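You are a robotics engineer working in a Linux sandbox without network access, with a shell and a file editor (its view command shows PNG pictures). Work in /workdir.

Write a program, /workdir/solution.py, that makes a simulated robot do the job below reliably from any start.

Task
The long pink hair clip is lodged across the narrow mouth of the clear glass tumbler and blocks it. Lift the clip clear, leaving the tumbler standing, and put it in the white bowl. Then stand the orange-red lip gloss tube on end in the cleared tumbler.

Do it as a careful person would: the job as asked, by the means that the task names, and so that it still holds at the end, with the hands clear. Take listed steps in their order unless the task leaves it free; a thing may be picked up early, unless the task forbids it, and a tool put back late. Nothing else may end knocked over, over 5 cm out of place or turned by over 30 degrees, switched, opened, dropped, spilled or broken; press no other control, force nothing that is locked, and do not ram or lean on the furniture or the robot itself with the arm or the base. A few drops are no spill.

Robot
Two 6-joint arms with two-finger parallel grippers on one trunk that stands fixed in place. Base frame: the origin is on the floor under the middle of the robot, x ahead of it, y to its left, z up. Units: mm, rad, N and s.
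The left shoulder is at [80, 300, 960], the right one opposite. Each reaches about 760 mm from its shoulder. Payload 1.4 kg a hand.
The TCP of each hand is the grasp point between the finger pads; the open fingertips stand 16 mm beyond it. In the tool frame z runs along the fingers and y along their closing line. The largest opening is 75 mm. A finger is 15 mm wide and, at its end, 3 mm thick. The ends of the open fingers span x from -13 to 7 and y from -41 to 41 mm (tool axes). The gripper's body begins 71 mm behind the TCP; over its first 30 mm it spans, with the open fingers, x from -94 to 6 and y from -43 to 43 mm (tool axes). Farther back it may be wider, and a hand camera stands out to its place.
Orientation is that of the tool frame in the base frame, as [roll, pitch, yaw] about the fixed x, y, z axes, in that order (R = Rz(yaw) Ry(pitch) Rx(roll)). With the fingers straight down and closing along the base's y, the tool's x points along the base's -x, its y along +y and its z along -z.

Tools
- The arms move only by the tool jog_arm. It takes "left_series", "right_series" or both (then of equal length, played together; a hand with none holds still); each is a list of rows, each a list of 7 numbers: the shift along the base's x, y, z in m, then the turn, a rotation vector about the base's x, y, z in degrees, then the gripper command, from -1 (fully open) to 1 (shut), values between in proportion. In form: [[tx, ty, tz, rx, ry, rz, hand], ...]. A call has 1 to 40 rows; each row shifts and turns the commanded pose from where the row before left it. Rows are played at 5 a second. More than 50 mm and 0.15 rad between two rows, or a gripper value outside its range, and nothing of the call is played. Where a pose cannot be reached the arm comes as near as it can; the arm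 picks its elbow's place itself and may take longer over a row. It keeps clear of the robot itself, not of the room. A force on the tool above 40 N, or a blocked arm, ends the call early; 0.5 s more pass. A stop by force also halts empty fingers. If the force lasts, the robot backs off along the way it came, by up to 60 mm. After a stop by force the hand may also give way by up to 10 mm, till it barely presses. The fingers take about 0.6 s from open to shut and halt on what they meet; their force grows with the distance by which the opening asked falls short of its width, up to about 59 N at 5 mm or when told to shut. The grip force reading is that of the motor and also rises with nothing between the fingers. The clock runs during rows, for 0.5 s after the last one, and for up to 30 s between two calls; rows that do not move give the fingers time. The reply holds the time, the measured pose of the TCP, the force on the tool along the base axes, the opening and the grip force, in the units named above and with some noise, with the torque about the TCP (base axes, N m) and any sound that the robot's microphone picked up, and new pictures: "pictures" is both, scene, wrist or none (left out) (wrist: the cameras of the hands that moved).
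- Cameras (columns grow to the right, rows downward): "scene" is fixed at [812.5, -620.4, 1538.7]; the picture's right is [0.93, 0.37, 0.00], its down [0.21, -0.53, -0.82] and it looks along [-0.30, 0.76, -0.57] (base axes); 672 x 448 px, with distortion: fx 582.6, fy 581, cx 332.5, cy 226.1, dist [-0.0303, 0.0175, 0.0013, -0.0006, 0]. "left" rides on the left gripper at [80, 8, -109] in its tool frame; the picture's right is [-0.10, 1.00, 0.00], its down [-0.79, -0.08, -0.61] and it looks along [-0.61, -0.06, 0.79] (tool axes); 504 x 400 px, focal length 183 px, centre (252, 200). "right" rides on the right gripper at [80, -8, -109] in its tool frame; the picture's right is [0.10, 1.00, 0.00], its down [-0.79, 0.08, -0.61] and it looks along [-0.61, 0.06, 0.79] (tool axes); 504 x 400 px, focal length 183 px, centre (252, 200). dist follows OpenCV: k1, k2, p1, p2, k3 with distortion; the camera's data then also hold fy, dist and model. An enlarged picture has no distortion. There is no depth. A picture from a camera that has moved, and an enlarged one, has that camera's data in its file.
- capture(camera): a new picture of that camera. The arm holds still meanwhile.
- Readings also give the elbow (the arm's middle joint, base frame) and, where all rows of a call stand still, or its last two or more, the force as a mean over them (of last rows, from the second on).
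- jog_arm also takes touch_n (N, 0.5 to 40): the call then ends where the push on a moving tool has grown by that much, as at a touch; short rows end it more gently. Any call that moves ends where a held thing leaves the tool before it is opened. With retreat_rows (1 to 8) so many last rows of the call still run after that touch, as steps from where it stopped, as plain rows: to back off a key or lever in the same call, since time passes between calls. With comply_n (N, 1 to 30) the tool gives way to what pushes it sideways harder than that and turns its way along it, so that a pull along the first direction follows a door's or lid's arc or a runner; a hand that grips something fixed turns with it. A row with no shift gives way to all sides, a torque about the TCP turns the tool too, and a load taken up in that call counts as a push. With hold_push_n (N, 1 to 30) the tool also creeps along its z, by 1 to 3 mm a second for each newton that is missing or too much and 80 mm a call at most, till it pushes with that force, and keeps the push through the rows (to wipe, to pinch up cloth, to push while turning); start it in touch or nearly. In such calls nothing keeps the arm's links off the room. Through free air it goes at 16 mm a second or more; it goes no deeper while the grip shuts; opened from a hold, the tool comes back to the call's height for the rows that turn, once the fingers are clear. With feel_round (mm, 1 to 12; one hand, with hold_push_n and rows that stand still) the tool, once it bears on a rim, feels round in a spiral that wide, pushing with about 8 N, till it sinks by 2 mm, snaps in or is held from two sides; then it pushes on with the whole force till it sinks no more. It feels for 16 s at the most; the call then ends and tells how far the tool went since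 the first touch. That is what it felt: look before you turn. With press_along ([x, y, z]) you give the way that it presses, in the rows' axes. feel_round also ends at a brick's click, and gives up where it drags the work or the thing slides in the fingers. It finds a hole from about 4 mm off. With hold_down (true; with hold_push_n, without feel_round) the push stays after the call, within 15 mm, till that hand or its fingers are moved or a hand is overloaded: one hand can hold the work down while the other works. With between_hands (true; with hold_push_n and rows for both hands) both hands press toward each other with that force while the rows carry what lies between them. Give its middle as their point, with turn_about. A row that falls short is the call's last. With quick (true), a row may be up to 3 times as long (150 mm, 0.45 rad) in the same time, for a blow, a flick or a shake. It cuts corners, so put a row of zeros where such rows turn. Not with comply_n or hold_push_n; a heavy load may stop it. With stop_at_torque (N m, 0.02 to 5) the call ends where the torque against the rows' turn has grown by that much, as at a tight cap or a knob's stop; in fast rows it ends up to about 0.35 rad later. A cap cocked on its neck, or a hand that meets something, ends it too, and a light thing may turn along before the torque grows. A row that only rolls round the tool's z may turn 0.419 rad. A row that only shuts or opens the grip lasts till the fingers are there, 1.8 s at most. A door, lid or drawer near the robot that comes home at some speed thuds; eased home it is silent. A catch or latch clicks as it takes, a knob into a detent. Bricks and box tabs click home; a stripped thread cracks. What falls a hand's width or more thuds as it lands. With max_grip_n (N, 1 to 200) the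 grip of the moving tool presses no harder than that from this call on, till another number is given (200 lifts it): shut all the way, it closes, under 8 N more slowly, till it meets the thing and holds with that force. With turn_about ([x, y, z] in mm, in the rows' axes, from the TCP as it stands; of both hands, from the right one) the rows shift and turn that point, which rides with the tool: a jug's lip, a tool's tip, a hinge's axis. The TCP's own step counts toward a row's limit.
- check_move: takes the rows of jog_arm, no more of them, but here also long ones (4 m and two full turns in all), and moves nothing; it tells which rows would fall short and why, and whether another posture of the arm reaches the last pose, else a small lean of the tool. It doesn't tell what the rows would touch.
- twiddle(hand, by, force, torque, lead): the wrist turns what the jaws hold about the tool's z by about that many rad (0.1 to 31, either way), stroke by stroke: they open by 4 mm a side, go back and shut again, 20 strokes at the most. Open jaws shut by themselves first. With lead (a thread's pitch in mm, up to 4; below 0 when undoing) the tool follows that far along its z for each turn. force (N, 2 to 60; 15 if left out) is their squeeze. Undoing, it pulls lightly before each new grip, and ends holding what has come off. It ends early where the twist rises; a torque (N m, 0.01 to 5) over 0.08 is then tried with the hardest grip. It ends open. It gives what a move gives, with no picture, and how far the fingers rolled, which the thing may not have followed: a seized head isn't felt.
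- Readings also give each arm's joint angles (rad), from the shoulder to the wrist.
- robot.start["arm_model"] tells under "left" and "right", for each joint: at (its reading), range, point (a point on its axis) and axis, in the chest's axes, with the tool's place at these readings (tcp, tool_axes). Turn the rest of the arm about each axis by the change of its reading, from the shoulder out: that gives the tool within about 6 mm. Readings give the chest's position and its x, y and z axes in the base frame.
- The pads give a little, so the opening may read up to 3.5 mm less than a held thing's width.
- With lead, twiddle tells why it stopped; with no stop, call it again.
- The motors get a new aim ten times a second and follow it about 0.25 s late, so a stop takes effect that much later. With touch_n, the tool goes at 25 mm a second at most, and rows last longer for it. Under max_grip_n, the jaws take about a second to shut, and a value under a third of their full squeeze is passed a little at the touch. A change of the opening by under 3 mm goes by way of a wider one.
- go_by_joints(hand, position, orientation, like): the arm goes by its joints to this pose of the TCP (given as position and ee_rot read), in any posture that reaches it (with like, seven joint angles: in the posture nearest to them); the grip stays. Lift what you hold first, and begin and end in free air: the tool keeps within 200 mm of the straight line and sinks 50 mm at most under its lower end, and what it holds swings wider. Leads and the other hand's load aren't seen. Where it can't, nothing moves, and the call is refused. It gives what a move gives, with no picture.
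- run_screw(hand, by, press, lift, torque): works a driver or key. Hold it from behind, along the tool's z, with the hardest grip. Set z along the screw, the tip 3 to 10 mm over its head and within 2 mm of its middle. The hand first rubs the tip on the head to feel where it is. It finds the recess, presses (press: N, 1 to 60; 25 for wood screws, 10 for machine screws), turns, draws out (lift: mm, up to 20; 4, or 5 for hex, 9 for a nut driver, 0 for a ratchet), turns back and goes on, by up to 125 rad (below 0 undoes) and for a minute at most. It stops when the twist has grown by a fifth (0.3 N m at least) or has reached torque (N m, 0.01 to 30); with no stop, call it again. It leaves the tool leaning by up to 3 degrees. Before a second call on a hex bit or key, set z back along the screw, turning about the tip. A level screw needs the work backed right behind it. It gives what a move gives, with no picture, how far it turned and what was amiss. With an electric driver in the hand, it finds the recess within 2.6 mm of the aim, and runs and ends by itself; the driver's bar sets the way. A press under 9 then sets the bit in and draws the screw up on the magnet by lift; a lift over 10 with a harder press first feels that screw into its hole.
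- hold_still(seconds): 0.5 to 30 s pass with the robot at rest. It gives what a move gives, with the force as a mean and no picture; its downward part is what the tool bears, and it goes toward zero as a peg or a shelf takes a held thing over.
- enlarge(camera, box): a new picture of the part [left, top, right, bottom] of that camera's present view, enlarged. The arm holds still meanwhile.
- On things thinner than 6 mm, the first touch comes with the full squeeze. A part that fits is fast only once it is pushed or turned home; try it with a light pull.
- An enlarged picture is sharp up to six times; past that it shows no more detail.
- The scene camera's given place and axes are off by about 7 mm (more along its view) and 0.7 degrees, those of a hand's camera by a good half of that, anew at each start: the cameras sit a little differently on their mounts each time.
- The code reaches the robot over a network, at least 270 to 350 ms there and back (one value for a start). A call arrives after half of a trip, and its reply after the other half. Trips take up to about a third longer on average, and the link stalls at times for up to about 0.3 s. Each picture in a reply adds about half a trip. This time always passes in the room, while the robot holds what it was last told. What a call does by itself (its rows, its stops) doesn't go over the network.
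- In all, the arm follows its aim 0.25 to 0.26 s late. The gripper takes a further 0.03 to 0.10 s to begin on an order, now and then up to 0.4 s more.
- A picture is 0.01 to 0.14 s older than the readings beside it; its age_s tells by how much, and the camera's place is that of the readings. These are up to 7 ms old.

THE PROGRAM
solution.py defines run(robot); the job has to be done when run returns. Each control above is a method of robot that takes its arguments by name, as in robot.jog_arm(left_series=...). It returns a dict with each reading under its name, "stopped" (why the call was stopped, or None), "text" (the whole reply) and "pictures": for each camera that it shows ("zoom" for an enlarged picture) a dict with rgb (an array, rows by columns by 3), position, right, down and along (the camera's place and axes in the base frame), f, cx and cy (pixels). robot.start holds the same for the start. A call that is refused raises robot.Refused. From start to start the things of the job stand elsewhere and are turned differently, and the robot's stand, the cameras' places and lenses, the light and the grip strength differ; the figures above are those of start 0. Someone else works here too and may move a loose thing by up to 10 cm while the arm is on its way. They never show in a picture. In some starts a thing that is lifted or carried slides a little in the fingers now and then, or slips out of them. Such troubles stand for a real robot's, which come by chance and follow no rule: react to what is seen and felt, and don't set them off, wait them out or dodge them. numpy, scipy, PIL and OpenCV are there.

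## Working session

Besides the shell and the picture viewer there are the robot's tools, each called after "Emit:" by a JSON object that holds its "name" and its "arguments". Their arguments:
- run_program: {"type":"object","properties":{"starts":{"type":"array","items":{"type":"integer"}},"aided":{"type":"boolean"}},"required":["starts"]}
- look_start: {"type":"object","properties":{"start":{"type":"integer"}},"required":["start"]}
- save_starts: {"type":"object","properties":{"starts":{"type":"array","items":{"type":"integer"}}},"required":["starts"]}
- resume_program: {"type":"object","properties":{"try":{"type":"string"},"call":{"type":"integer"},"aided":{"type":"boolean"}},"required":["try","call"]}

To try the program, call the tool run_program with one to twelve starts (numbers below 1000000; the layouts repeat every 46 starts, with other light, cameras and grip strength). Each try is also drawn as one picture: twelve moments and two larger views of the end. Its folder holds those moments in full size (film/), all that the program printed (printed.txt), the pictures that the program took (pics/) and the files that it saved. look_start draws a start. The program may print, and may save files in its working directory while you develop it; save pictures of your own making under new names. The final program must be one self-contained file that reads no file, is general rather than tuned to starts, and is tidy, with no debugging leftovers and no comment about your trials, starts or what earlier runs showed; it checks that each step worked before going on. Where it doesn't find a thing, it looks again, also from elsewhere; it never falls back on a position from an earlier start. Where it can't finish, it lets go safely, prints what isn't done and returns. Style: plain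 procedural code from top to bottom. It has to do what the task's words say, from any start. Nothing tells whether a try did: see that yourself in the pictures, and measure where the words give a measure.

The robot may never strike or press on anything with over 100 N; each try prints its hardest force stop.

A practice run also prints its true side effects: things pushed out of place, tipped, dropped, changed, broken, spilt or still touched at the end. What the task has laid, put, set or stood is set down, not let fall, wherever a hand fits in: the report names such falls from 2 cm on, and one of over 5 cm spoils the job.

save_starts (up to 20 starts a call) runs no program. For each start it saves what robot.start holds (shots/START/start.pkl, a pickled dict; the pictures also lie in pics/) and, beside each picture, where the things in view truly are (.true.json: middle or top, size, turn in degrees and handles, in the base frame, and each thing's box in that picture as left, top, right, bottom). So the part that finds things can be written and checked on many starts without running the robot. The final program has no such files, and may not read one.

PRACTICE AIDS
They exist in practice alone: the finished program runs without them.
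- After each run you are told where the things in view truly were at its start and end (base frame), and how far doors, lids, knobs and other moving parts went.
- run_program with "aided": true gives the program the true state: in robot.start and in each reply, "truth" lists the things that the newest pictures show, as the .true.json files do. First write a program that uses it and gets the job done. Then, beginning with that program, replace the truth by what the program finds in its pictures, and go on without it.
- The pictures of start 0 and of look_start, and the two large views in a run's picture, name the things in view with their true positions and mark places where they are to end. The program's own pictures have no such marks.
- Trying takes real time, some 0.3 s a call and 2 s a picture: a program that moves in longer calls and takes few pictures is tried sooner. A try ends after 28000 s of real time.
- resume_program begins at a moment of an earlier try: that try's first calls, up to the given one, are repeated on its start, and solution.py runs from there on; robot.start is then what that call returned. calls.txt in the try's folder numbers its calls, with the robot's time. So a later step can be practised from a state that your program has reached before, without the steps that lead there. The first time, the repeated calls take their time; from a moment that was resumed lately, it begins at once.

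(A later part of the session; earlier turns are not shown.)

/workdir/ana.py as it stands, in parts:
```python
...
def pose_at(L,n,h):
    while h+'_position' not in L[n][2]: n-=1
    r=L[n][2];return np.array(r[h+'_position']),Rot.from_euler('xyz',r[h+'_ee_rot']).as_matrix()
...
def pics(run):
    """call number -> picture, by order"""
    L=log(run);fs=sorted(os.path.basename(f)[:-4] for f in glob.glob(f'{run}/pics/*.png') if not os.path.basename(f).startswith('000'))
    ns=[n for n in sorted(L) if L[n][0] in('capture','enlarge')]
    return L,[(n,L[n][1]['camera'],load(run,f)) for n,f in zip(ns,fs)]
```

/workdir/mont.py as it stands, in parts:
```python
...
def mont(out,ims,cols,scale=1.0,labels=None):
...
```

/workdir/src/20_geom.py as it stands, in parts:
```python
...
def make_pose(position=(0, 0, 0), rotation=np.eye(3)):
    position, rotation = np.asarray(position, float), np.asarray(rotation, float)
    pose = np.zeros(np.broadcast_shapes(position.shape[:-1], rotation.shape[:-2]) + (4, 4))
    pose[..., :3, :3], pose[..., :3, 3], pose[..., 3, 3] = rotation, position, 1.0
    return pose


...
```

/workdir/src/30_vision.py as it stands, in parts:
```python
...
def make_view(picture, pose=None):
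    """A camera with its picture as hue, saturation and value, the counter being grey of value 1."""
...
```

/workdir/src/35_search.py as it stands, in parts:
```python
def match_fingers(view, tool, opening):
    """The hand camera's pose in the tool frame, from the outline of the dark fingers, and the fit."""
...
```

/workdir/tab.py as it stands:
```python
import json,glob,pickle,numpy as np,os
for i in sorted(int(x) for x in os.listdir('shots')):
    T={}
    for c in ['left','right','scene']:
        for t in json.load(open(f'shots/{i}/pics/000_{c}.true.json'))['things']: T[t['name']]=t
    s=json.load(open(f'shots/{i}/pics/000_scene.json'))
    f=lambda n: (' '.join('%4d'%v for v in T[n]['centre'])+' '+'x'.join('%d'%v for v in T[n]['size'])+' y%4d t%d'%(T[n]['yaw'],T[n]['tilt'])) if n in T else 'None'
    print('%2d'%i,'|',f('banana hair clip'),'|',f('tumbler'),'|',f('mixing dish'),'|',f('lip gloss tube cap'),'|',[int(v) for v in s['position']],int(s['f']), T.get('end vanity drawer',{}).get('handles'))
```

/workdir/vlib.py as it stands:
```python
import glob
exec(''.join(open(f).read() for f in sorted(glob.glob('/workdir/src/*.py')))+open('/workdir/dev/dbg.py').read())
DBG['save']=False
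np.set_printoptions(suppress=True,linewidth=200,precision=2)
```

```bash
cd /workdir && cat dev/base.py dev/e2.py; cat t2.py t3.py t4.py; python3 tab.py; ls runs runs/005_start6 runs/005_start6/pics | head -60
```

```text
import numpy as np, pickle, cv2
from scipy.spatial.transform import Rotation as Rot
S={'log':[], 'grip':{'left':-1,'right':-1},'n':0}
def call(name,**k):
    r=getattr(S['robot'],name)(**k);S['n']+=1
    if 'left_position' in r: S['r']=r
    S['log'].append((S['n'],name,k,{a:b for a,b in r.items() if a!='pictures'}))
    pickle.dump(S['log'],open('log.pkl','wb'))
    return r
def init(robot):
    S['robot']=robot;S['r']=robot.start
    S['log'].append((0,'start',{},{a:b for a,b in robot.start.items() if a!='pictures'}))
    S['scene']=robot.start['pictures'].get('scene')
def pose(h):
    return np.array(S['r'][h+'_position']),Rot.from_euler('xyz',S['r'][h+'_ee_rot']).as_matrix()
def ori(az,ti,ro=0):
    return (Rot.from_euler('z',az,degrees=True)*Rot.from_euler('y',-ti,degrees=True)).as_matrix()@np.diag([-1.,1,-1])@Rot.from_euler('z',ro,degrees=True).as_matrix()
def err(h,p,R):
    p0,R0=pose(h);return np.array(p)-p0,Rot.from_matrix(R@R0.T).as_rotvec(degrees=True)
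def move(h,p,R,fix=1,step=25,verbose=False,**k):
    for i in range(fix+1):
        d,w=err(h,p,R)
        n=int(min(38,max(1,np.ceil(np.linalg.norm(d)/step),np.ceil(np.linalg.norm(w)/6))))
        r=call('jog_arm',**{h+'_series':[[*map(float,d/n/1000),*map(float,w/n),S['grip'][h]]]*n},**k)
        d,w=err(h,p,R)
        if verbose or r['stopped']: print(S['n'],'move',np.round(d,1),np.round(w,1),r[h+'_wrist_force'],r['stopped'])
        if r['stopped']: break
    return r
def grip(h,w,**k):
    S['grip'][h]=float(np.clip(1-2*w/75,-1,1))
    return call('jog_arm',**{h+'_series':[[0,0,0,0,0,0,S['grip'][h]]]},**k)
def proj(cam,p):
    d=np.array(p)-cam['position']; z=d@cam['along']
    return cam['cx']+cam['f']*(d@cam['right'])/z, cam['cy']+cam['f']*(d@cam['down'])/z, z
def szoom(p,half):
    u,v,z=proj(S['scene'],p);h=half*S['scene']['f']/z;w=1.5*h
    u=np.clip(u,w,672-w);v=np.clip(v,h,448-h)
    return call('enlarge',camera='scene',box=[float(x) for x in (u-w,v-h,u+w,v+h)])
def truth(r=None):
    S.setdefault('T',{})
    for t in (r or S['r']).get('truth',[]): S['T'][t['name']]=t
    return S['T']
def ok(h,p,R):
    D,q=ik(h,np.array(p,float),R)
    return 230<D<505 and abs(q[4])<1.45 and abs(q[5]-1.571)<1.4 and abs(q[6])<1.95
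def hzoom(h,c,half):
    p,R=pose(h);c0=S['robot'].start;cam=c0['pictures'][h]
    R0=Rot.from_euler('xyz',c0[h+'_ee_rot']).as_matrix();M=R@R0.T
    cam=dict(cam,position=p+M@(cam['position']-c0[h+'_position']),right=M@cam['right'],down=M@cam['down'],along=M@cam['along'])
    u,v,z=proj(cam,c);hh=min(199,half*cam['f']/z);w=1.26*hh
    u=np.clip(u,w,504-w);v=np.clip(v,hh,400-hh)
    return call('enlarge',camera=h,box=[float(x) for x in (u-w,v-hh,u+w,v+hh)])
def look(h,c,daz,t0,half):
    c=np.array(c,float);s=1 if h=='left' else -1
    az=np.degrees(np.arctan2(c[1]-300*s,c[0]-60))+daz
    for dist in range(190,420,20):
        for ti in range(t0,61,5):
            R=ori(az,ti);p=c-R@(np.array([80,0,-109])+dist*np.array([-0.2,0,0.98]))
            p[2]=max(p[2],1010)
            if ok(h,p,R):
                move(h,p,R,fix=0);return hzoom(h,c,half)
def run(robot):
    init(robot);T=truth()
    clip=np.array(T['banana hair clip']['centre']);yaw=T['banana hair clip']['yaw']+90
    bowl=np.array(T['mixing dish']['centre']);tube=np.array(T['lip gloss tube cap']['centre'])
    szoom(clip-[0,0,35],85);szoom(bowl,80);szoom(tube-[0,0,10],80)
    for h in('left','right'):
        p,R=pose(h);move(h,p+[0,0,140],ori(0,20),fix=0)
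    look('right',tube-[0,0,10],0,40,85);call('enlarge',camera='right',box=[168,150,336,284])
    move('right',[400,-300,1020],ori(0,20),fix=0)
    h='left'
    look(h,tube-[0,0,10],0,45,85)
    look(h,bowl+[0,0,15],0,25,85);call('enlarge',camera='left',box=[168,150,336,284])
    for daz,t in((-45,40),(0,20),(0,55),(45,40)): look(h,clip-[0,0,15],daz,t,75)
    az=(yaw+90)%180-90
    for ti in range(0,80,5):
        R=ori(az,ti);p=np.r_[clip[:2],909]-R@[7,0,16]
        if ok(h,p,R) and ok(h,p+[0,0,40],R):break
    else: return
    grip(h,50);move(h,p+[0,0,50],R,fix=1);move(h,p+[0,0,8],R,fix=0,step=10);move(h,p,R,fix=1,step=10,verbose=True)
    hzoom(h,clip,60);szoom(clip,70)
    r=grip(h,0,max_grip_n=25);print(r['left_grip_width'],r['left_grip_force'])
    move(h,p+[-10,0,70],R,fix=0);hzoom(h,p+[0,0,70],60);szoom(p+[0,0,50],90)
    move(h,[450,200,1060],ori(-15,30),fix=0)
    szoom(clip-[0,0,35],85);call('capture',camera='left')
    rng=np.random.default_rng(1);n=0
    while n<36:
        p=rng.uniform([430,0,1040],[720,350,1080]);az=np.degrees(np.arctan2(p[1]-300,p[0]-60))
        R=ori(az+rng.uniform(-40,40),rng.uniform(10,75),rng.uniform(-60,60))
        if not ok(h,p,R): continue
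        n+=1;move(h,p,R,fix=0,step=35)
        call('hold_still',seconds=0.5)
    print(S['r']['left_grip_width'])
from t1 import *
import vlib
from scipy.optimize import least_squares
from scipy.sparse import lil_matrix
data={'clip':[],'tube':[]}
for s in (6,3,17,35):
    L,P=pics(f'runs/005_start{s}');T={t['name']:t for t in L[0][2]['truth']}
    for n,cam,c in P:
        for name in {1:['clip'],3:['tube'],7:['tube'],11:['tube'],16:['clip'],18:['clip'],20:['clip'],22:['clip']}.get(n,[]):
            v=make_view(c);g=tp(T,name)
            pose,q=match(v,name,[g],35,(20,20,.1,.3,.3,20) if cam=='scene' else (15,15,10,4,4,10))
            if q<0.75: print(s,n,name,q);continue
            data[name].append((v,pose,coloured_patch(v,name,pose,6)[2],pixels_per_mm(v,pose[:3,3]),cam,difference(g,pose)[1]))
def clipm(a): return [grid((-a[0],a[0]),(-a[1],a[1]),(0.3,a[2])),comb(arch(-4.6,a[3],0),a[6])+[0,0,a[7]],comb(arch(4.6,a[4],a[5]),a[6])+[0,a[9],a[8]]]
def tubem(a): return [np.vstack([circle(r,z) for r,z in ((a[0],22),(a[1],27),(a[2],70),(a[3],110),(a[4],113),(a[5],115.5),(a[6],117.2),(a[7],118))])]
for name,m,a0,sg in(("tube",tubem,[12.9,13.2,13.5,13.6,13.2,11.6,9,5],[1,1,1,1,2,2,3,3]),):
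    D=data[name];k=len(a0)
    def res(x):
        parts=m(x[:k]);o=[(x[:k]-a0)/sg]
        for i,(v,pose,px,sc,cam,w) in enumerate(D):
            ch=x[k+7*i:k+7*i+7]
            o+=[outline_distance(v,parts,nudged(pose,ch,MIDDLES[name]),px)/sc-ch[6],(ch+np.r_[0,0,0,w,0])/np.array((20,20,3,.5,.5,.7,.3) if cam=='scene' else (15,15,15,3,3,3,.3))]
        return np.concatenate(o)
    x0=np.r_[a0,np.zeros(7*len(D))];sp=lil_matrix((len(res(x0)),len(x0)));sp[:,:k]=1;r=k
    for i,d in enumerate(D): sp[r:r+len(d[2])+7,k+7*i:k+7*i+7]=1;r+=len(d[2])+7
    o=least_squares(lambda x:res(x-10),x0+10,jac_sparsity=sp,loss='cauchy',f_scale=0.5,diff_step=2e-3,max_nfev=60)
    print(name,o.x[:k],np.median(abs(res(x0))),np.median(abs(o.fun)),o.x[k+6::7]-10,o.x[:k]-10)
from t1 import *
from kin import truth
for i in range(40):
    d=pickle.load(open(f'shots/{i}/start.pkl','rb'));v=make_view(d['pictures']['scene']);T=truth(i);o=''
    for name in NM:
        if NM[name] not in T: o+=' | none';continue
        m=place(tp(T,name),MIDDLES[name])
        sp=coloured_spots(v,name,m[2]) if name in('clip','tube') else round_spots(v,name)
        e=[int(length(p-m)) for p in sp]
        if not e or e[0]>25 or len(e)>3: o+=f' | {name} {e}'
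    if o: print(i,o)
d=pickle.load(open(f'shots/0/start.pkl','rb'));v=make_view(d['pictures']['scene'])
print(back_project(v,(392,172),820),back_project(v,(627,212),820),back_project(v,(230,430),820))
from vlib import *
import kin,pickle
d=pickle.load(open('shots/0/start.pkl','rb'));rng=np.random.default_rng(0)
for h in SIDES:
    m=d['arm_model'][h]
    for k in range(2):
        q=np.array(m['at'])+rng.uniform(-.5,.5,7)*[1,1,0,1,1,1,1];T=make_pose(*kin.fk(m,q));j=joints_for(h,T);print(j,np.degrees(q),abs(pose_for(h,j)-T).max(),pose_for(h,np.array([j,j])).shape)
 0 |  720  285  922 22x92x19 y -56 t0 |  716  282  866 80x78x92 y -56 t0 |  586  -12  843 104x101x46 y-167 t0 |  690  -70  890 28x28x96 y-180 t0 | [812, -620, 1538] 582 [[453.0, 342.0, 702.0]]
 1 |  631  295  922 22x92x19 y  48 t0 |  635  292  866 80x78x92 y  48 t0 |  735   55  843 104x101x46 y-166 t0 |  690 -120  890 28x28x96 y-180 t0 | [274, -516, 1617] 382 [[453.0, 292.0, 702.0]]
 2 |  577  303  922 22x92x19 y 107 t0 |  582  304  866 80x78x92 y 107 t0 |  529   94  843 104x101x46 y  -4 t0 |  690  -70  890 28x28x96 y-180 t0 | [639, -603, 1551] 541 [[453.0, 342.0, 702.0]]
 3 |  546  222  922 22x92x19 y-115 t0 |  541  224  866 80x78x92 y-115 t0 |  692  150  843 104x101x46 y  -9 t0 |  690  -70  890 28x28x96 y-180 t0 | [787, -444, 1653] 554 [[453.0, 342.0, 702.0]]
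 4 |  611  337  922 22x92x19 y-142 t0 |  608  341  866 80x78x92 y-142 t0 |  758   95  843 104x101x46 y-170 t0 |  690  -70  890 28x28x96 y-180 t0 | [923, -503, 1628] 563 [[453.0, 342.0, 702.0]]
 5 |  508  155  922 22x92x19 y  76 t0 |  513  154  866 80x78x92 y  76 t0 |  600   11  843 104x101x46 y -14 t0 |  690 -120  890 28x28x96 y-180 t0 | [834, -456, 1581] 499 [[453.0, 292.0, 702.0]]
 6 |  509  270  922 22x92x19 y 162 t0 |  511  275  866 80x78x92 y 162 t0 |  559  151  843 104x101x46 y-166 t0 |  690  -70  890 28x28x96 y-180 t0 | [756, -576, 1537] 534 None
 7 |  590  325  922 22x92x19 y -43 t0 |  587  321  866 80x78x92 y -43 t0 |  620  132  843 104x101x46 y 118 t0 |  690  -70  890 28x28x96 y-180 t0 | [864, -559, 1523] 539 [[453.0, 342.0, 702.0]]
 8 |  531  259  922 22x92x19 y -42 t0 |  528  255  866 80x78x92 y -42 t0 |  709   67  843 104x101x46 y-165 t0 |  690  -70  890 28x28x96 y-180 t0 | [666, -676, 1464] 582 [[453.0, 342.0, 702.0]]
 9 |  661  200  922 22x92x19 y   7 t0 |  662  195  866 80x78x92 y   7 t0 |  677   74  843 104x101x46 y -79 t0 |  690  -70  890 28x28x96 y-180 t0 | [208, 491, 1592] 431 [[453.0, 342.0, 702.0]]
10 |  698  105  922 22x92x19 y  23 t0 |  700  100  866 80x78x92 y  23 t0 |  558 -100  843 104x101x46 y  63 t0 |  690 -170  890 28x28x96 y-180 t0 | [872, -613, 1441] 546 [[453.0, 242.0, 702.0]]
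11 |  610  226  922 22x92x19 y 166 t0 |  611  231  866 80x78x92 y 166 t0 |  698   42  843 104x101x46 y -79 t0 |  690 -120  890 28x28x96 y-180 t0 | [391, -451, 1701] 582 [[453.0, 292.0, 702.0]]
12 |  603  158  922 22x92x19 y  23 t0 |  605  153  866 80x78x92 y  23 t0 |  535  -35  843 104x101x46 y  12 t0 |  690 -120  890 28x28x96 y-180 t0 | [192, 379, 1672] 582 [[453.0, 292.0, 702.0]]
13 |  711  210  922 22x92x19 y -11 t0 |  710  205  866 80x78x92 y -11 t0 |  732   76  843 104x101x46 y  30 t0 |  740 -120  890 28x28x96 y-180 t0 | [327, 620, 1534] 419 [[503.0, 292.0, 702.0]]
14 |  564  292  922 22x92x19 y-154 t0 |  562  296  866 80x78x92 y-154 t0 |  583  142  843 104x101x46 y  45 t0 |  690 -120  890 28x28x96 y-180 t0 | [582, -548, 1627] 506 [[453.0, 292.0, 702.0]]
15 |  600  301  922 22x92x19 y 152 t0 |  602  305  866 80x78x92 y 152 t0 |  783  192  843 104x101x46 y  24 t0 |  740  -20  890 28x28x96 y-180 t0 | [359, -683, 1459] 418 [[503.0, 392.0, 702.0]]
16 |  775  112  922 22x92x19 y-173 t0 |  774  117  866 80x78x92 y-173 t0 |  702  -17  843 104x101x46 y -81 t0 |  740 -120  890 28x28x96 y-180 t0 | [121, 511, 2001] 582 [[503.0, 292.0, 702.0]]
17 |  515  206  922 22x92x19 y-121 t0 |  511  209  866 80x78x92 y-121 t0 |  732  204  843 104x101x46 y -16 t0 |  690  -20  890 28x28x96 y-180 t0 | [283, -605, 1598] 439 [[453.0, 392.0, 702.0]]
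18 |  625  250  922 22x92x19 y 156 t0 |  627  255  866 80x78x92 y 156 t0 |  706   61  843 104x101x46 y -33 t0 |  690  -70  890 28x28x96 y-180 t0 | [935, -506, 1592] 582 [[453.0, 342.0, 702.0]]
19 |  566  180  922 22x92x19 y  96 t0 |  571  181  866 80x78x92 y  96 t0 |  722   85  843 104x101x46 y 142 t0 |  740  -70  890 28x28x96 y-180 t0 | [702, -647, 1522] 582 [[503.0, 342.0, 702.0]]
20 |  525  247  922 22x92x19 y -47 t0 |  521  244  866 80x78x92 y -47 t0 |  687  241  843 104x101x46 y -27 t0 |  690  -20  890 28x28x96 y-180 t0 | [760, -636, 1575] 582 [[453.0, 392.0, 702.0]]
21 |  526  270  922 22x92x19 y  77 t0 |  531  269  866 80x78x92 y  77 t0 |  616  110  843 104x101x46 y  42 t0 |  690  -70  890 28x28x96 y-180 t0 | [840, -895, 1663] 582 [[453.0, 342.0, 702.0]]
22 |  582  246  922 22x92x19 y -84 t0 |  577  246  866 80x78x92 y -84 t0 |  530   45  843 104x101x46 y -83 t0 |  690  -70  890 28x28x96 y-180 t0 | [789, -542, 1540] 539 [[453.0, 342.0, 702.0]]
23 |  625  336  922 22x92x19 y-115 t0 |  620  338  866 80x78x92 y-115 t0 |  516  155  843 104x101x46 y 107 t0 |  690  -70  890 28x28x96 y-180 t0 | [300, -549, 1623] 383 [[453.0, 342.0, 702.0]]
24 |  717  229  922 22x92x19 y-162 t0 |  715  234  866 80x78x92 y-162 t0 |  569   26  843 104x101x46 y 158 t0 |  690 -120  890 28x28x96 y-180 t0 | [700, 489, 1688] 455 [[453.0, 292.0, 702.0]]
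25 |  579  324  922 22x92x19 y-101 t0 |  574  325  866 80x78x92 y-101 t0 |  568   92  843 104x101x46 y  87 t0 |  740  -20  890 28x28x96 y-180 t0 | [874, -512, 1581] 549 [[503.0, 392.0, 702.0]]
26 |  662  281  922 22x92x19 y  36 t0 |  665  277  866 80x78x92 y  36 t0 |  647   82  843 104x101x46 y 165 t0 |  690  -70  890 28x28x96 y-180 t0 | [189, -533, 1546] 391 [[453.0, 342.0, 702.0]]
27 |  771  269  922 22x92x19 y 128 t0 |  775  272  866 80x78x92 y 128 t0 |  592   -7  843 104x101x46 y  42 t0 |  740  -70  890 28x28x96 y-180 t0 | [466, 521, 1725] 578 [[503.0, 342.0, 702.0]]
28 |  508   96  922 22x92x19 y  99 t0 |  513   97  866 80x78x92 y  99 t0 |  654   70  843 104x101x46 y -90 t0 |  690  -70  890 28x28x96 y-180 t0 | [916, -782, 1750] 582 [[453.0, 342.0, 702.0]]
29 |  658  309  922 22x92x19 y-164 t0 |  657  314  866 80x78x92 y-164 t0 |  590   17  843 104x101x46 y -65 t0 |  740  -70  890 28x28x96 y-180 t0 | [196, 656, 1992] 582 [[503.0, 342.0, 702.0]]
30 |  668  276  922 22x92x19 y 111 t0 |  673  278  866 80x78x92 y 111 t0 |  682   61  843 104x101x46 y -30 t0 |  740 -120  890 28x28x96 y-180 t0 | [946, -802, 1819] 582 [[503.0, 292.0, 702.0]]
31 |  508  295  922 22x92x19 y -75 t0 |  503  294  866 80x78x92 y -75 t0 |  558   96  843 104x101x46 y 146 t0 |  690  -70  890 28x28x96 y-180 t0 | [786, -460, 1615] 500 [[453.0, 342.0, 702.0]]
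32 |  739  134  922 22x92x19 y 147 t0 |  742  138  866 80x78x92 y 147 t0 |  572   80  843 104x101x46 y-100 t0 |  740  -70  890 28x28x96 y-180 t0 | [199, -435, 1632] 397 [[503.0, 342.0, 702.0]]
33 |  658  247  922 22x92x19 y 170 t0 |  659  252  866 80x78x92 y 170 t0 |  586   91  843 104x101x46 y 127 t0 |  740 -120  890 28x28x96 y-180 t0 | [956, -429, 1602] 515 [[503.0, 292.0, 702.0]]
34 |  584  392  922 22x92x19 y  89 t0 |  589  392  866 80x78x92 y  89 t0 |  529  113  843 104x101x46 y-157 t0 | None | [815, -489, 1677] 561 None
35 |  651  212  922 22x92x19 y  63 t0 |  655  210  866 80x78x92 y  63 t0 |  550   46  843 104x101x46 y-108 t0 |  690  -70  890 28x28x96 y-180 t0 | [349, 433, 1695] 442 [[453.0, 342.0, 702.0]]
36 |  683  289  922 22x92x19 y -26 t0 |  681  285  866 80x78x92 y -26 t0 |  638  145  843 104x101x46 y-134 t0 |  690  -20  890 28x28x96 y-180 t0 | [874, -510, 1614] 582 [[453.0, 392.0, 702.0]]
37 |  538  288  922 22x92x19 y 153 t0 |  540  292  866 80x78x92 y 153 t0 |  638  119  843 104x101x46 y-158 t0 |  690  -70  890 28x28x96 y-180 t0 | [443, -585, 1584] 580 [[453.0, 342.0, 702.0]]
38 |  529  259  922 22x92x19 y 167 t0 |  530  264  866 80x78x92 y 167 t0 |  738   90  843 104x101x46 y   2 t0 |  690  -70  890 28x28x96 y-180 t0 | [703, -491, 1668] 551 [[453.0, 342.0, 702.0]]
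39 |  568  203  922 22x92x19 y 148 t0 |  571  207  866 80x78x92 y 148 t0 |  655   32  843 104x101x46 y  -9 t0 |  690 -120  890 28x28x96 y-180 t0 | [234, -755, 1863] 582 [[453.0, 292.0, 702.0]]
runs:
003_start0
003_start12
004_start0
005_start17
005_start3
005_start35
005_start6

runs/005_start6:
calls.txt
film
film.png
log.pkl
pics
printed.txt
solution.py

runs/005_start6/pics:
000_left.json
000_left.png
000_right.json
000_right.png
000_scene.json
000_scene.png
001_zoom.json
001_zoom.png
002_zoom.json
002_zoom.png
003_zoom.json
003_zoom.png
008_zoom.json
008_zoom.png
009_zoom.json
009_zoom.png
013_zoom.json
013_zoom.png
016_zoom.json
016_zoom.png
017_zoom.json
017_zoom.png
020_zoom.json
020_zoom.png
022_zoom.json
022_zoom.png
025_zoom.json
025_zoom.png
027_zoom.json
027_zoom.png
036_zoom.json
036_zoom.png
037_zoom.json
037_zoom.png
041_zoom.json
041_zoom.png
042_zoom.json
042_zoom.png
044_zoom.json
044_zoom.png
046_left.json
```

View /workdir/start0/pics/000_scene.png

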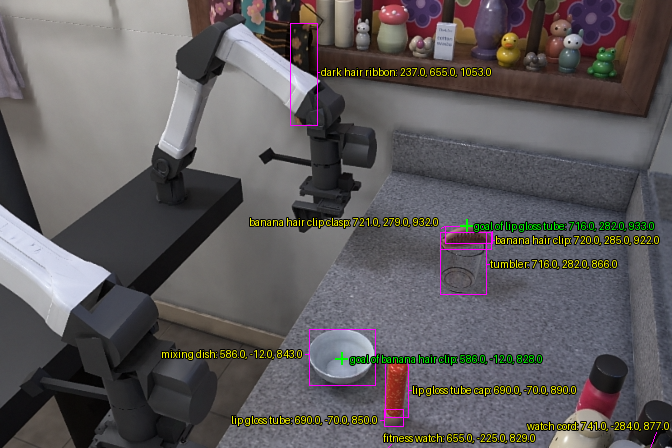

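```bash
cd /workdir && P=runs/005_start6/pics; python3 mont.py v/m.png 4 0.6 $P/001_zoom.png $P/002_zoom.png $P/003_zoom.png $P/037_zoom.png $P/042_zoom.png $P/044_zoom.png $P/008_zoom.png $P/009_zoom.png $P/016_zoom.png $P/022_zoom.png $P/036_zoom.png $P/041_zoom.png; cat mont.py ana.py kin.py t1.py
```

```text
import sys,cv2,numpy as np
def mont(out,ims,cols,scale=1.0,labels=None):
    H=max(i.shape[0] for i in ims);W=max(i.shape[1] for i in ims)
    rows=(len(ims)+cols-1)//cols
    M=np.zeros((rows*H,cols*W,3),np.uint8)
    for k,i in enumerate(ims):
        r,c=divmod(k,cols);M[r*H:r*H+i.shape[0],c*W:c*W+i.shape[1]]=i
        if labels: cv2.putText(M,labels[k],(c*W+4,r*H+int(16/scale)),0,0.5/scale,(0,255,255),max(1,int(round(1/scale))))
    if scale!=1: M=cv2.resize(M,None,fx=scale,fy=scale,interpolation=cv2.INTER_AREA if scale<1 else cv2.INTER_CUBIC)
    cv2.imwrite(out,M)
if __name__=='__main__':
    out,cols,scale=sys.argv[1],int(sys.argv[2]),float(sys.argv[3])
    mont(out,[cv2.imread(f) for f in sys.argv[4:]],cols,scale,[f.split('/')[-3][-8:]+' '+f.split('/')[-1][:-4] if f.count('/')>=2 else f for f in sys.argv[4:]])
import numpy as np,cv2,json,pickle
from scipy.spatial.transform import Rotation as Rot
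from mont import mont
def load(run,name):
    c=json.load(open(f'{run}/pics/{name}.json'));c={k:(np.array(v) if isinstance(v,list) else v) for k,v in c.items()}
    c['rgb']=cv2.imread(f'{run}/pics/{name}.png')[...,::-1].copy();return c
def log(run): return {n:(name,k,r) for n,name,k,r in pickle.load(open(f'{run}/log.pkl','rb'))}
def pose_at(L,n,h):
    while h+'_position' not in L[n][2]: n-=1
    r=L[n][2];return np.array(r[h+'_position']),Rot.from_euler('xyz',r[h+'_ee_rot']).as_matrix()
def proj(c,P):
    d=np.array(P,float)-c['position'];z=d@c['along']
    return np.stack([c['cx']+c['f']*(d@c['right'])/z,c['cy']+c['f']*(d@c['down'])/z],-1)
import glob,os
def pics(run):
    """call number -> picture, by order"""
    L=log(run);fs=sorted(os.path.basename(f)[:-4] for f in glob.glob(f'{run}/pics/*.png') if not os.path.basename(f).startswith('000'))
    ns=[n for n in sorted(L) if L[n][0] in('capture','enlarge')]
    return L,[(n,L[n][1]['camera'],load(run,f)) for n,f in zip(ns,fs)]
import numpy as np, json, os, pickle
from scipy.spatial.transform import Rotation as Rot
def truth(i):
    T={}
    for c in ['left','right','scene']:
        for t in json.load(open(f'/workdir/shots/{i}/pics/000_{c}.true.json'))['things']: T[t['name']]=t
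    return T
def fk(model,q):
    p=np.array(model['tcp'],float);R=np.array(model['tool_axes']).T
    for j in range(6,-1,-1):
        ax=np.array(model['axis'][j])
        if not ax.any(): continue
        r=Rot.from_rotvec(ax/np.linalg.norm(ax)*(q[j]-model['at'][j])).as_matrix();o=np.array(model['point'][j])
        p=o+r@(p-o);R=r@R
    return p+[0,0,960],R
L1,L2,L3,L4,OFF=264.0,252.3,74.0,166.4,44.0
def ik(side,p,R):
    """vectorised: p (...,3), R (...,3,3) -> stretch, q"""
    s=1 if side=='left' else -1
    x,z=R[...,0],R[...,2]
    P=p-L4*z-OFF*x-np.array([60,300*s,960])
    yaw=np.arctan2(P[...,1],P[...,0])
    e=np.stack([np.cos(yaw),np.sin(yaw),0*yaw],-1);n=np.stack([-np.sin(yaw),np.cos(yaw),0*yaw],-1)
    pitch=np.arctan2(z[...,2],(z*e).sum(-1))
    r=np.hypot(P[...,0],P[...,1])-20-L3*np.cos(pitch);h=P[...,2]-L3*np.sin(pitch)
    D=np.hypot(r,h)
    bend=np.arccos(np.clip((D*D-L1*L1-L2*L2)/(2*L1*L2),-1,1))
    up=np.arctan2(h,r)+np.arctan2(L2*np.sin(bend),L1+L2*np.cos(bend))
    q2=np.pi/2-up;q4=bend+0.240;q5=(up-bend)-pitch-0.2405
    side_=np.arcsin(np.clip((z*n).sum(-1),-1,1))
    u=e*np.sin(pitch)[...,None]-np.array([0,0,1.])*np.cos(pitch)[...,None]
    roll=np.arctan2((np.cross(u,x)*z).sum(-1),(u*x).sum(-1))
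    return D,np.stack([-s*yaw,q2,0*yaw,q4,q5,np.pi/2+s*side_,-s*roll],-1)
if __name__=='__main__':
    d=pickle.load(open('shots/0/start.pkl','rb'))
    rng=np.random.default_rng(0)
    for side in ['left','right']:
        m=d['arm_model'][side]
        for k in range(4):
            q=np.array(m['at'])+rng.uniform(-.5,.5,7)*[1,1,0,1,1,1,1]
            p,R=fk(m,q);print(np.round(ik(side,p,R)[1]-q,3))
from ana import *
from vlib import *
import time
NM={'clip':'banana hair clip','tube':'lip gloss tube','bowl':'mixing dish','tumbler':'tumbler'}
def tp(T,name):
    t=T[NM[name]];return make_pose([*t['centre'][:2],t['foot_top_z'][0]],turn('z',t['yaw']))
if __name__=='__main__':
  for s in (6,3,17,35):
    L,P=pics(f'runs/005_start{s}');T={t['name']:t for t in L[0][2]['truth']}
    for n,cam,c in P:
        names={1:['clip','tumbler'],2:['bowl'],3:['tube'],7:['tube'],11:['tube'],13:['bowl'],16:['clip'],18:['clip'],20:['clip','tumbler'],22:['clip']}.get(n,[])
        for name in names:
            t0=time.time();v=make_view(c);g=tp(T,name)
            pose,q=match(v,name,[g],25,(20,20,.1,.3,.3,20) if cam=='scene' else (15,15,10,4,4,10))
            d,w=difference(g,pose);print(s,n,cam,name,'q %.2f'%q,place(pose,MIDDLES[name])-place(g,MIDDLES[name]),w,'%.1fs'%(time.time()-t0))
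  mont('v/a.png',DBG['ims'][:36],9,0.44)
```

View /workdir/v/m.png

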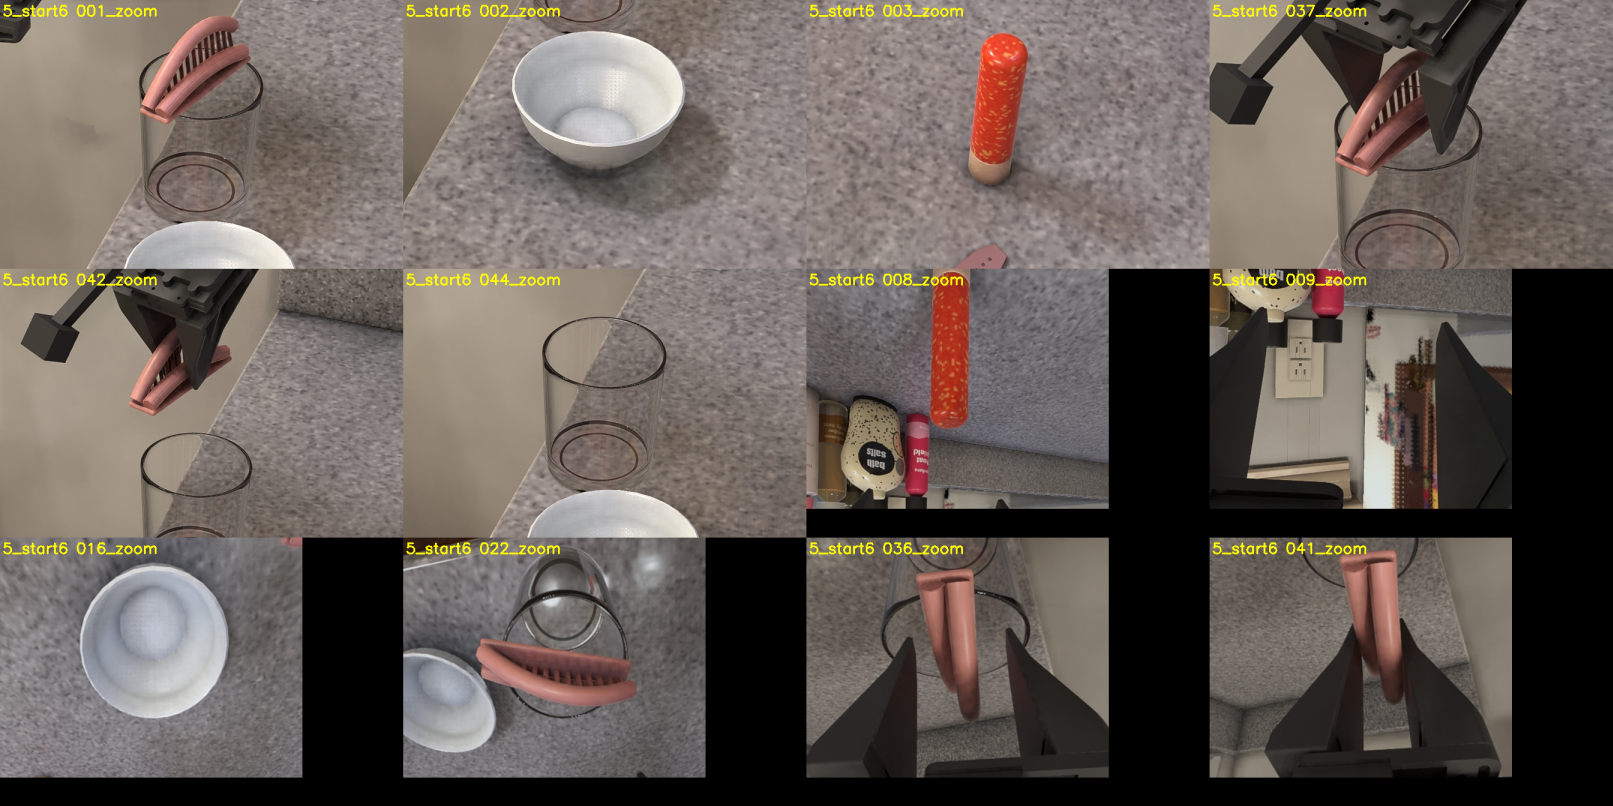

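```bash
cd /workdir && cat > t5.py <<'E'
from t1 import *
L,P=pics('runs/005_start17')
for n in (0,max(L)):
  for t in L[n][2]['truth']:
    if 'clip' in t['name'] or (n==0 and 'gloss' in t['name']): print(t)
print({k:v for k,v in L[5][2].items() if k not in('truth',)})
for s in (6,3,17,35):
    L,P=pics(f'runs/005_start{s}')
    for n,cam,c in P:
        if cam!='scene' and n>23 and L[n][0]=='enlarge':
            tool=make_pose(*pose_at(L,n,cam));m=n
            while cam+'_grip_width' not in L[m][2]: m-=1
            w=L[m][2][cam+'_grip_width']
            M,q=match_fingers(make_view(c),tool,w);print(s,n,cam,w,M[:3,3],q)
mont('v/a.png',DBG['ims'],4,0.7)
E
python3 t5.py
```

```text
{'name': 'banana hair clip', 'centre': [515.0, 206.0, 922.0], 'size': [22.0, 92.0, 19.0], 'yaw': -121.0, 'tilt': 0, 'foot_top_z': [912.0, 931.0]}
{'name': 'lip gloss tube', 'centre': [690.0, -20.0, 850.0], 'size': [27.0, 27.0, 60.0], 'yaw': -180.0, 'tilt': 0, 'foot_top_z': [820.0, 880.0]}
{'name': 'banana hair clip clasp', 'centre': [511.0, 204.0, 932.0], 'handles': [[477.0, 229.0, 920.0]], 'moves': 'turns', 'axis': [0.51, 0.86, 0.0], 'pivot': [553.0, 184.0, 918.0], 'now': -0.0, 'shut_open': [0.0, 100.0]}
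{'name': 'lip gloss tube cap', 'centre': [690.0, -20.0, 890.0], 'size': [28.0, 28.0, 96.0], 'yaw': -180.0, 'tilt': 0, 'foot_top_z': [842.0, 938.0]}
{'name': 'banana hair clip', 'centre': [460.0, 74.0, 1069.0], 'size': [22.0, 92.0, 19.0], 'yaw': -81.0, 'tilt': 65, 'foot_top_z': [1034.0, 1103.0]}
{'name': 'banana hair clip clasp', 'centre': [450.0, 73.0, 1075.0], 'handles': [[437.0, 44.0, 1047.0]], 'moves': 'turns', 'axis': [-0.1, 0.62, -0.77], 'pivot': [487.0, 103.0, 1088.0], 'now': -0.0, 'shut_open': [0.0, 100.0]}
{'stopped': None, 'text': "time_s: 5.7\nleft_position: [397.9, 298.0, 1021.2]\nleft_ee_rot: [3.142, 0.335, 3.138]\nleft_wrist_force: [0.8, 1.3, -2.5]\nleft_torque: [-0.01, 0.01, -0.03]\nleft_grip_width: 74.9\nleft_grip_force: 0.1\nleft_joint angles: [0.007, 0.12, 0.0, 1.531, 1.157, 1.571, 0.003]\nleft_elbow: [112.0, 302.0, 1221.9]\nright_position: [397.8, -298.7, 1020.0]\nright_ee_rot: [-3.14, 0.337, -3.138]\nright_wrist_force: [0.2, -0.5, -2.6]\nright_torque: [0.0, -0.07, -0.06]\nright_grip_width: 75.1\nright_grip_force: 0.0\nright_joint angles: [0.005, 0.115, 0.0, 1.539, 1.15, 1.574, 0.002]\nright_elbow: [109.7, -300.3, 1221.6]\nright joints allow a turn about the tool's z of: [2.094, -2.094]\nchest position: [-0.0, 0.0, 960.0]\nchest axes: [[1.0, 0.0, 0.0], [0.0, 1.0, 0.0], [0.0, 0.0, 1.0]]", 'time_s': 5.7, 'left_position': [397.9, 298.0, 1021.2], 'left_ee_rot': [3.142, 0.335, 3.138], 'left_wrist_force': [0.8, 1.3, -2.5], 'left_torque': [-0.01, 0.01, -0.03], 'left_grip_width': 74.9, 'left_grip_force': 0.1, 'left_joint angles': [0.007, 0.12, 0.0, 1.531, 1.157, 1.571, 0.003], 'left_elbow': [112.0, 302.0, 1221.9], 'right_position': [397.8, -298.7, 1020.0], 'right_ee_rot': [-3.14, 0.337, -3.138], 'right_wrist_force': [0.2, -0.5, -2.6], 'right_torque': [0.0, -0.07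, -0.06], 'right_grip_width': 75.1, 'right_grip_force': 0.0, 'right_joint angles': [0.005, 0.115, 0.0, 1.539, 1.15, 1.574, 0.002], 'right_elbow': [109.7, -300.3, 1221.6], "right joints allow a turn about the tool's z of": [2.094, -2.094], 'chest position': [-0.0, 0.0, 960.0], 'chest axes': [[1.0, 0.0, 0.0], [0.0, 1.0, 0.0], [0.0, 0.0, 1.0]]}
6 29 left 50.1 [  78.61    7.77 -109.67] 0.6707103171815789
6 33 left 20.8 [  77.55    7.57 -107.65] 0.4697272685062048
3 29 left 49.9 [  78.36    7.62 -108.71] 0.6980722661665592
3 33 left 21.1 [  79.58    7.8  -111.5 ] 0.29660006404192196
17 29 left 50.3 [  80.43    5.77 -103.1 ] 0.7619305265987226
17 33 left 21.0 [  82.56    6.   -107.49] 0.3760354481013126
35 29 left 49.9 [  81.     10.78 -108.49] 0.5280155749418317
35 33 left 20.9 [  80.15   11.04 -109.5 ] 0.34126426634006124
```

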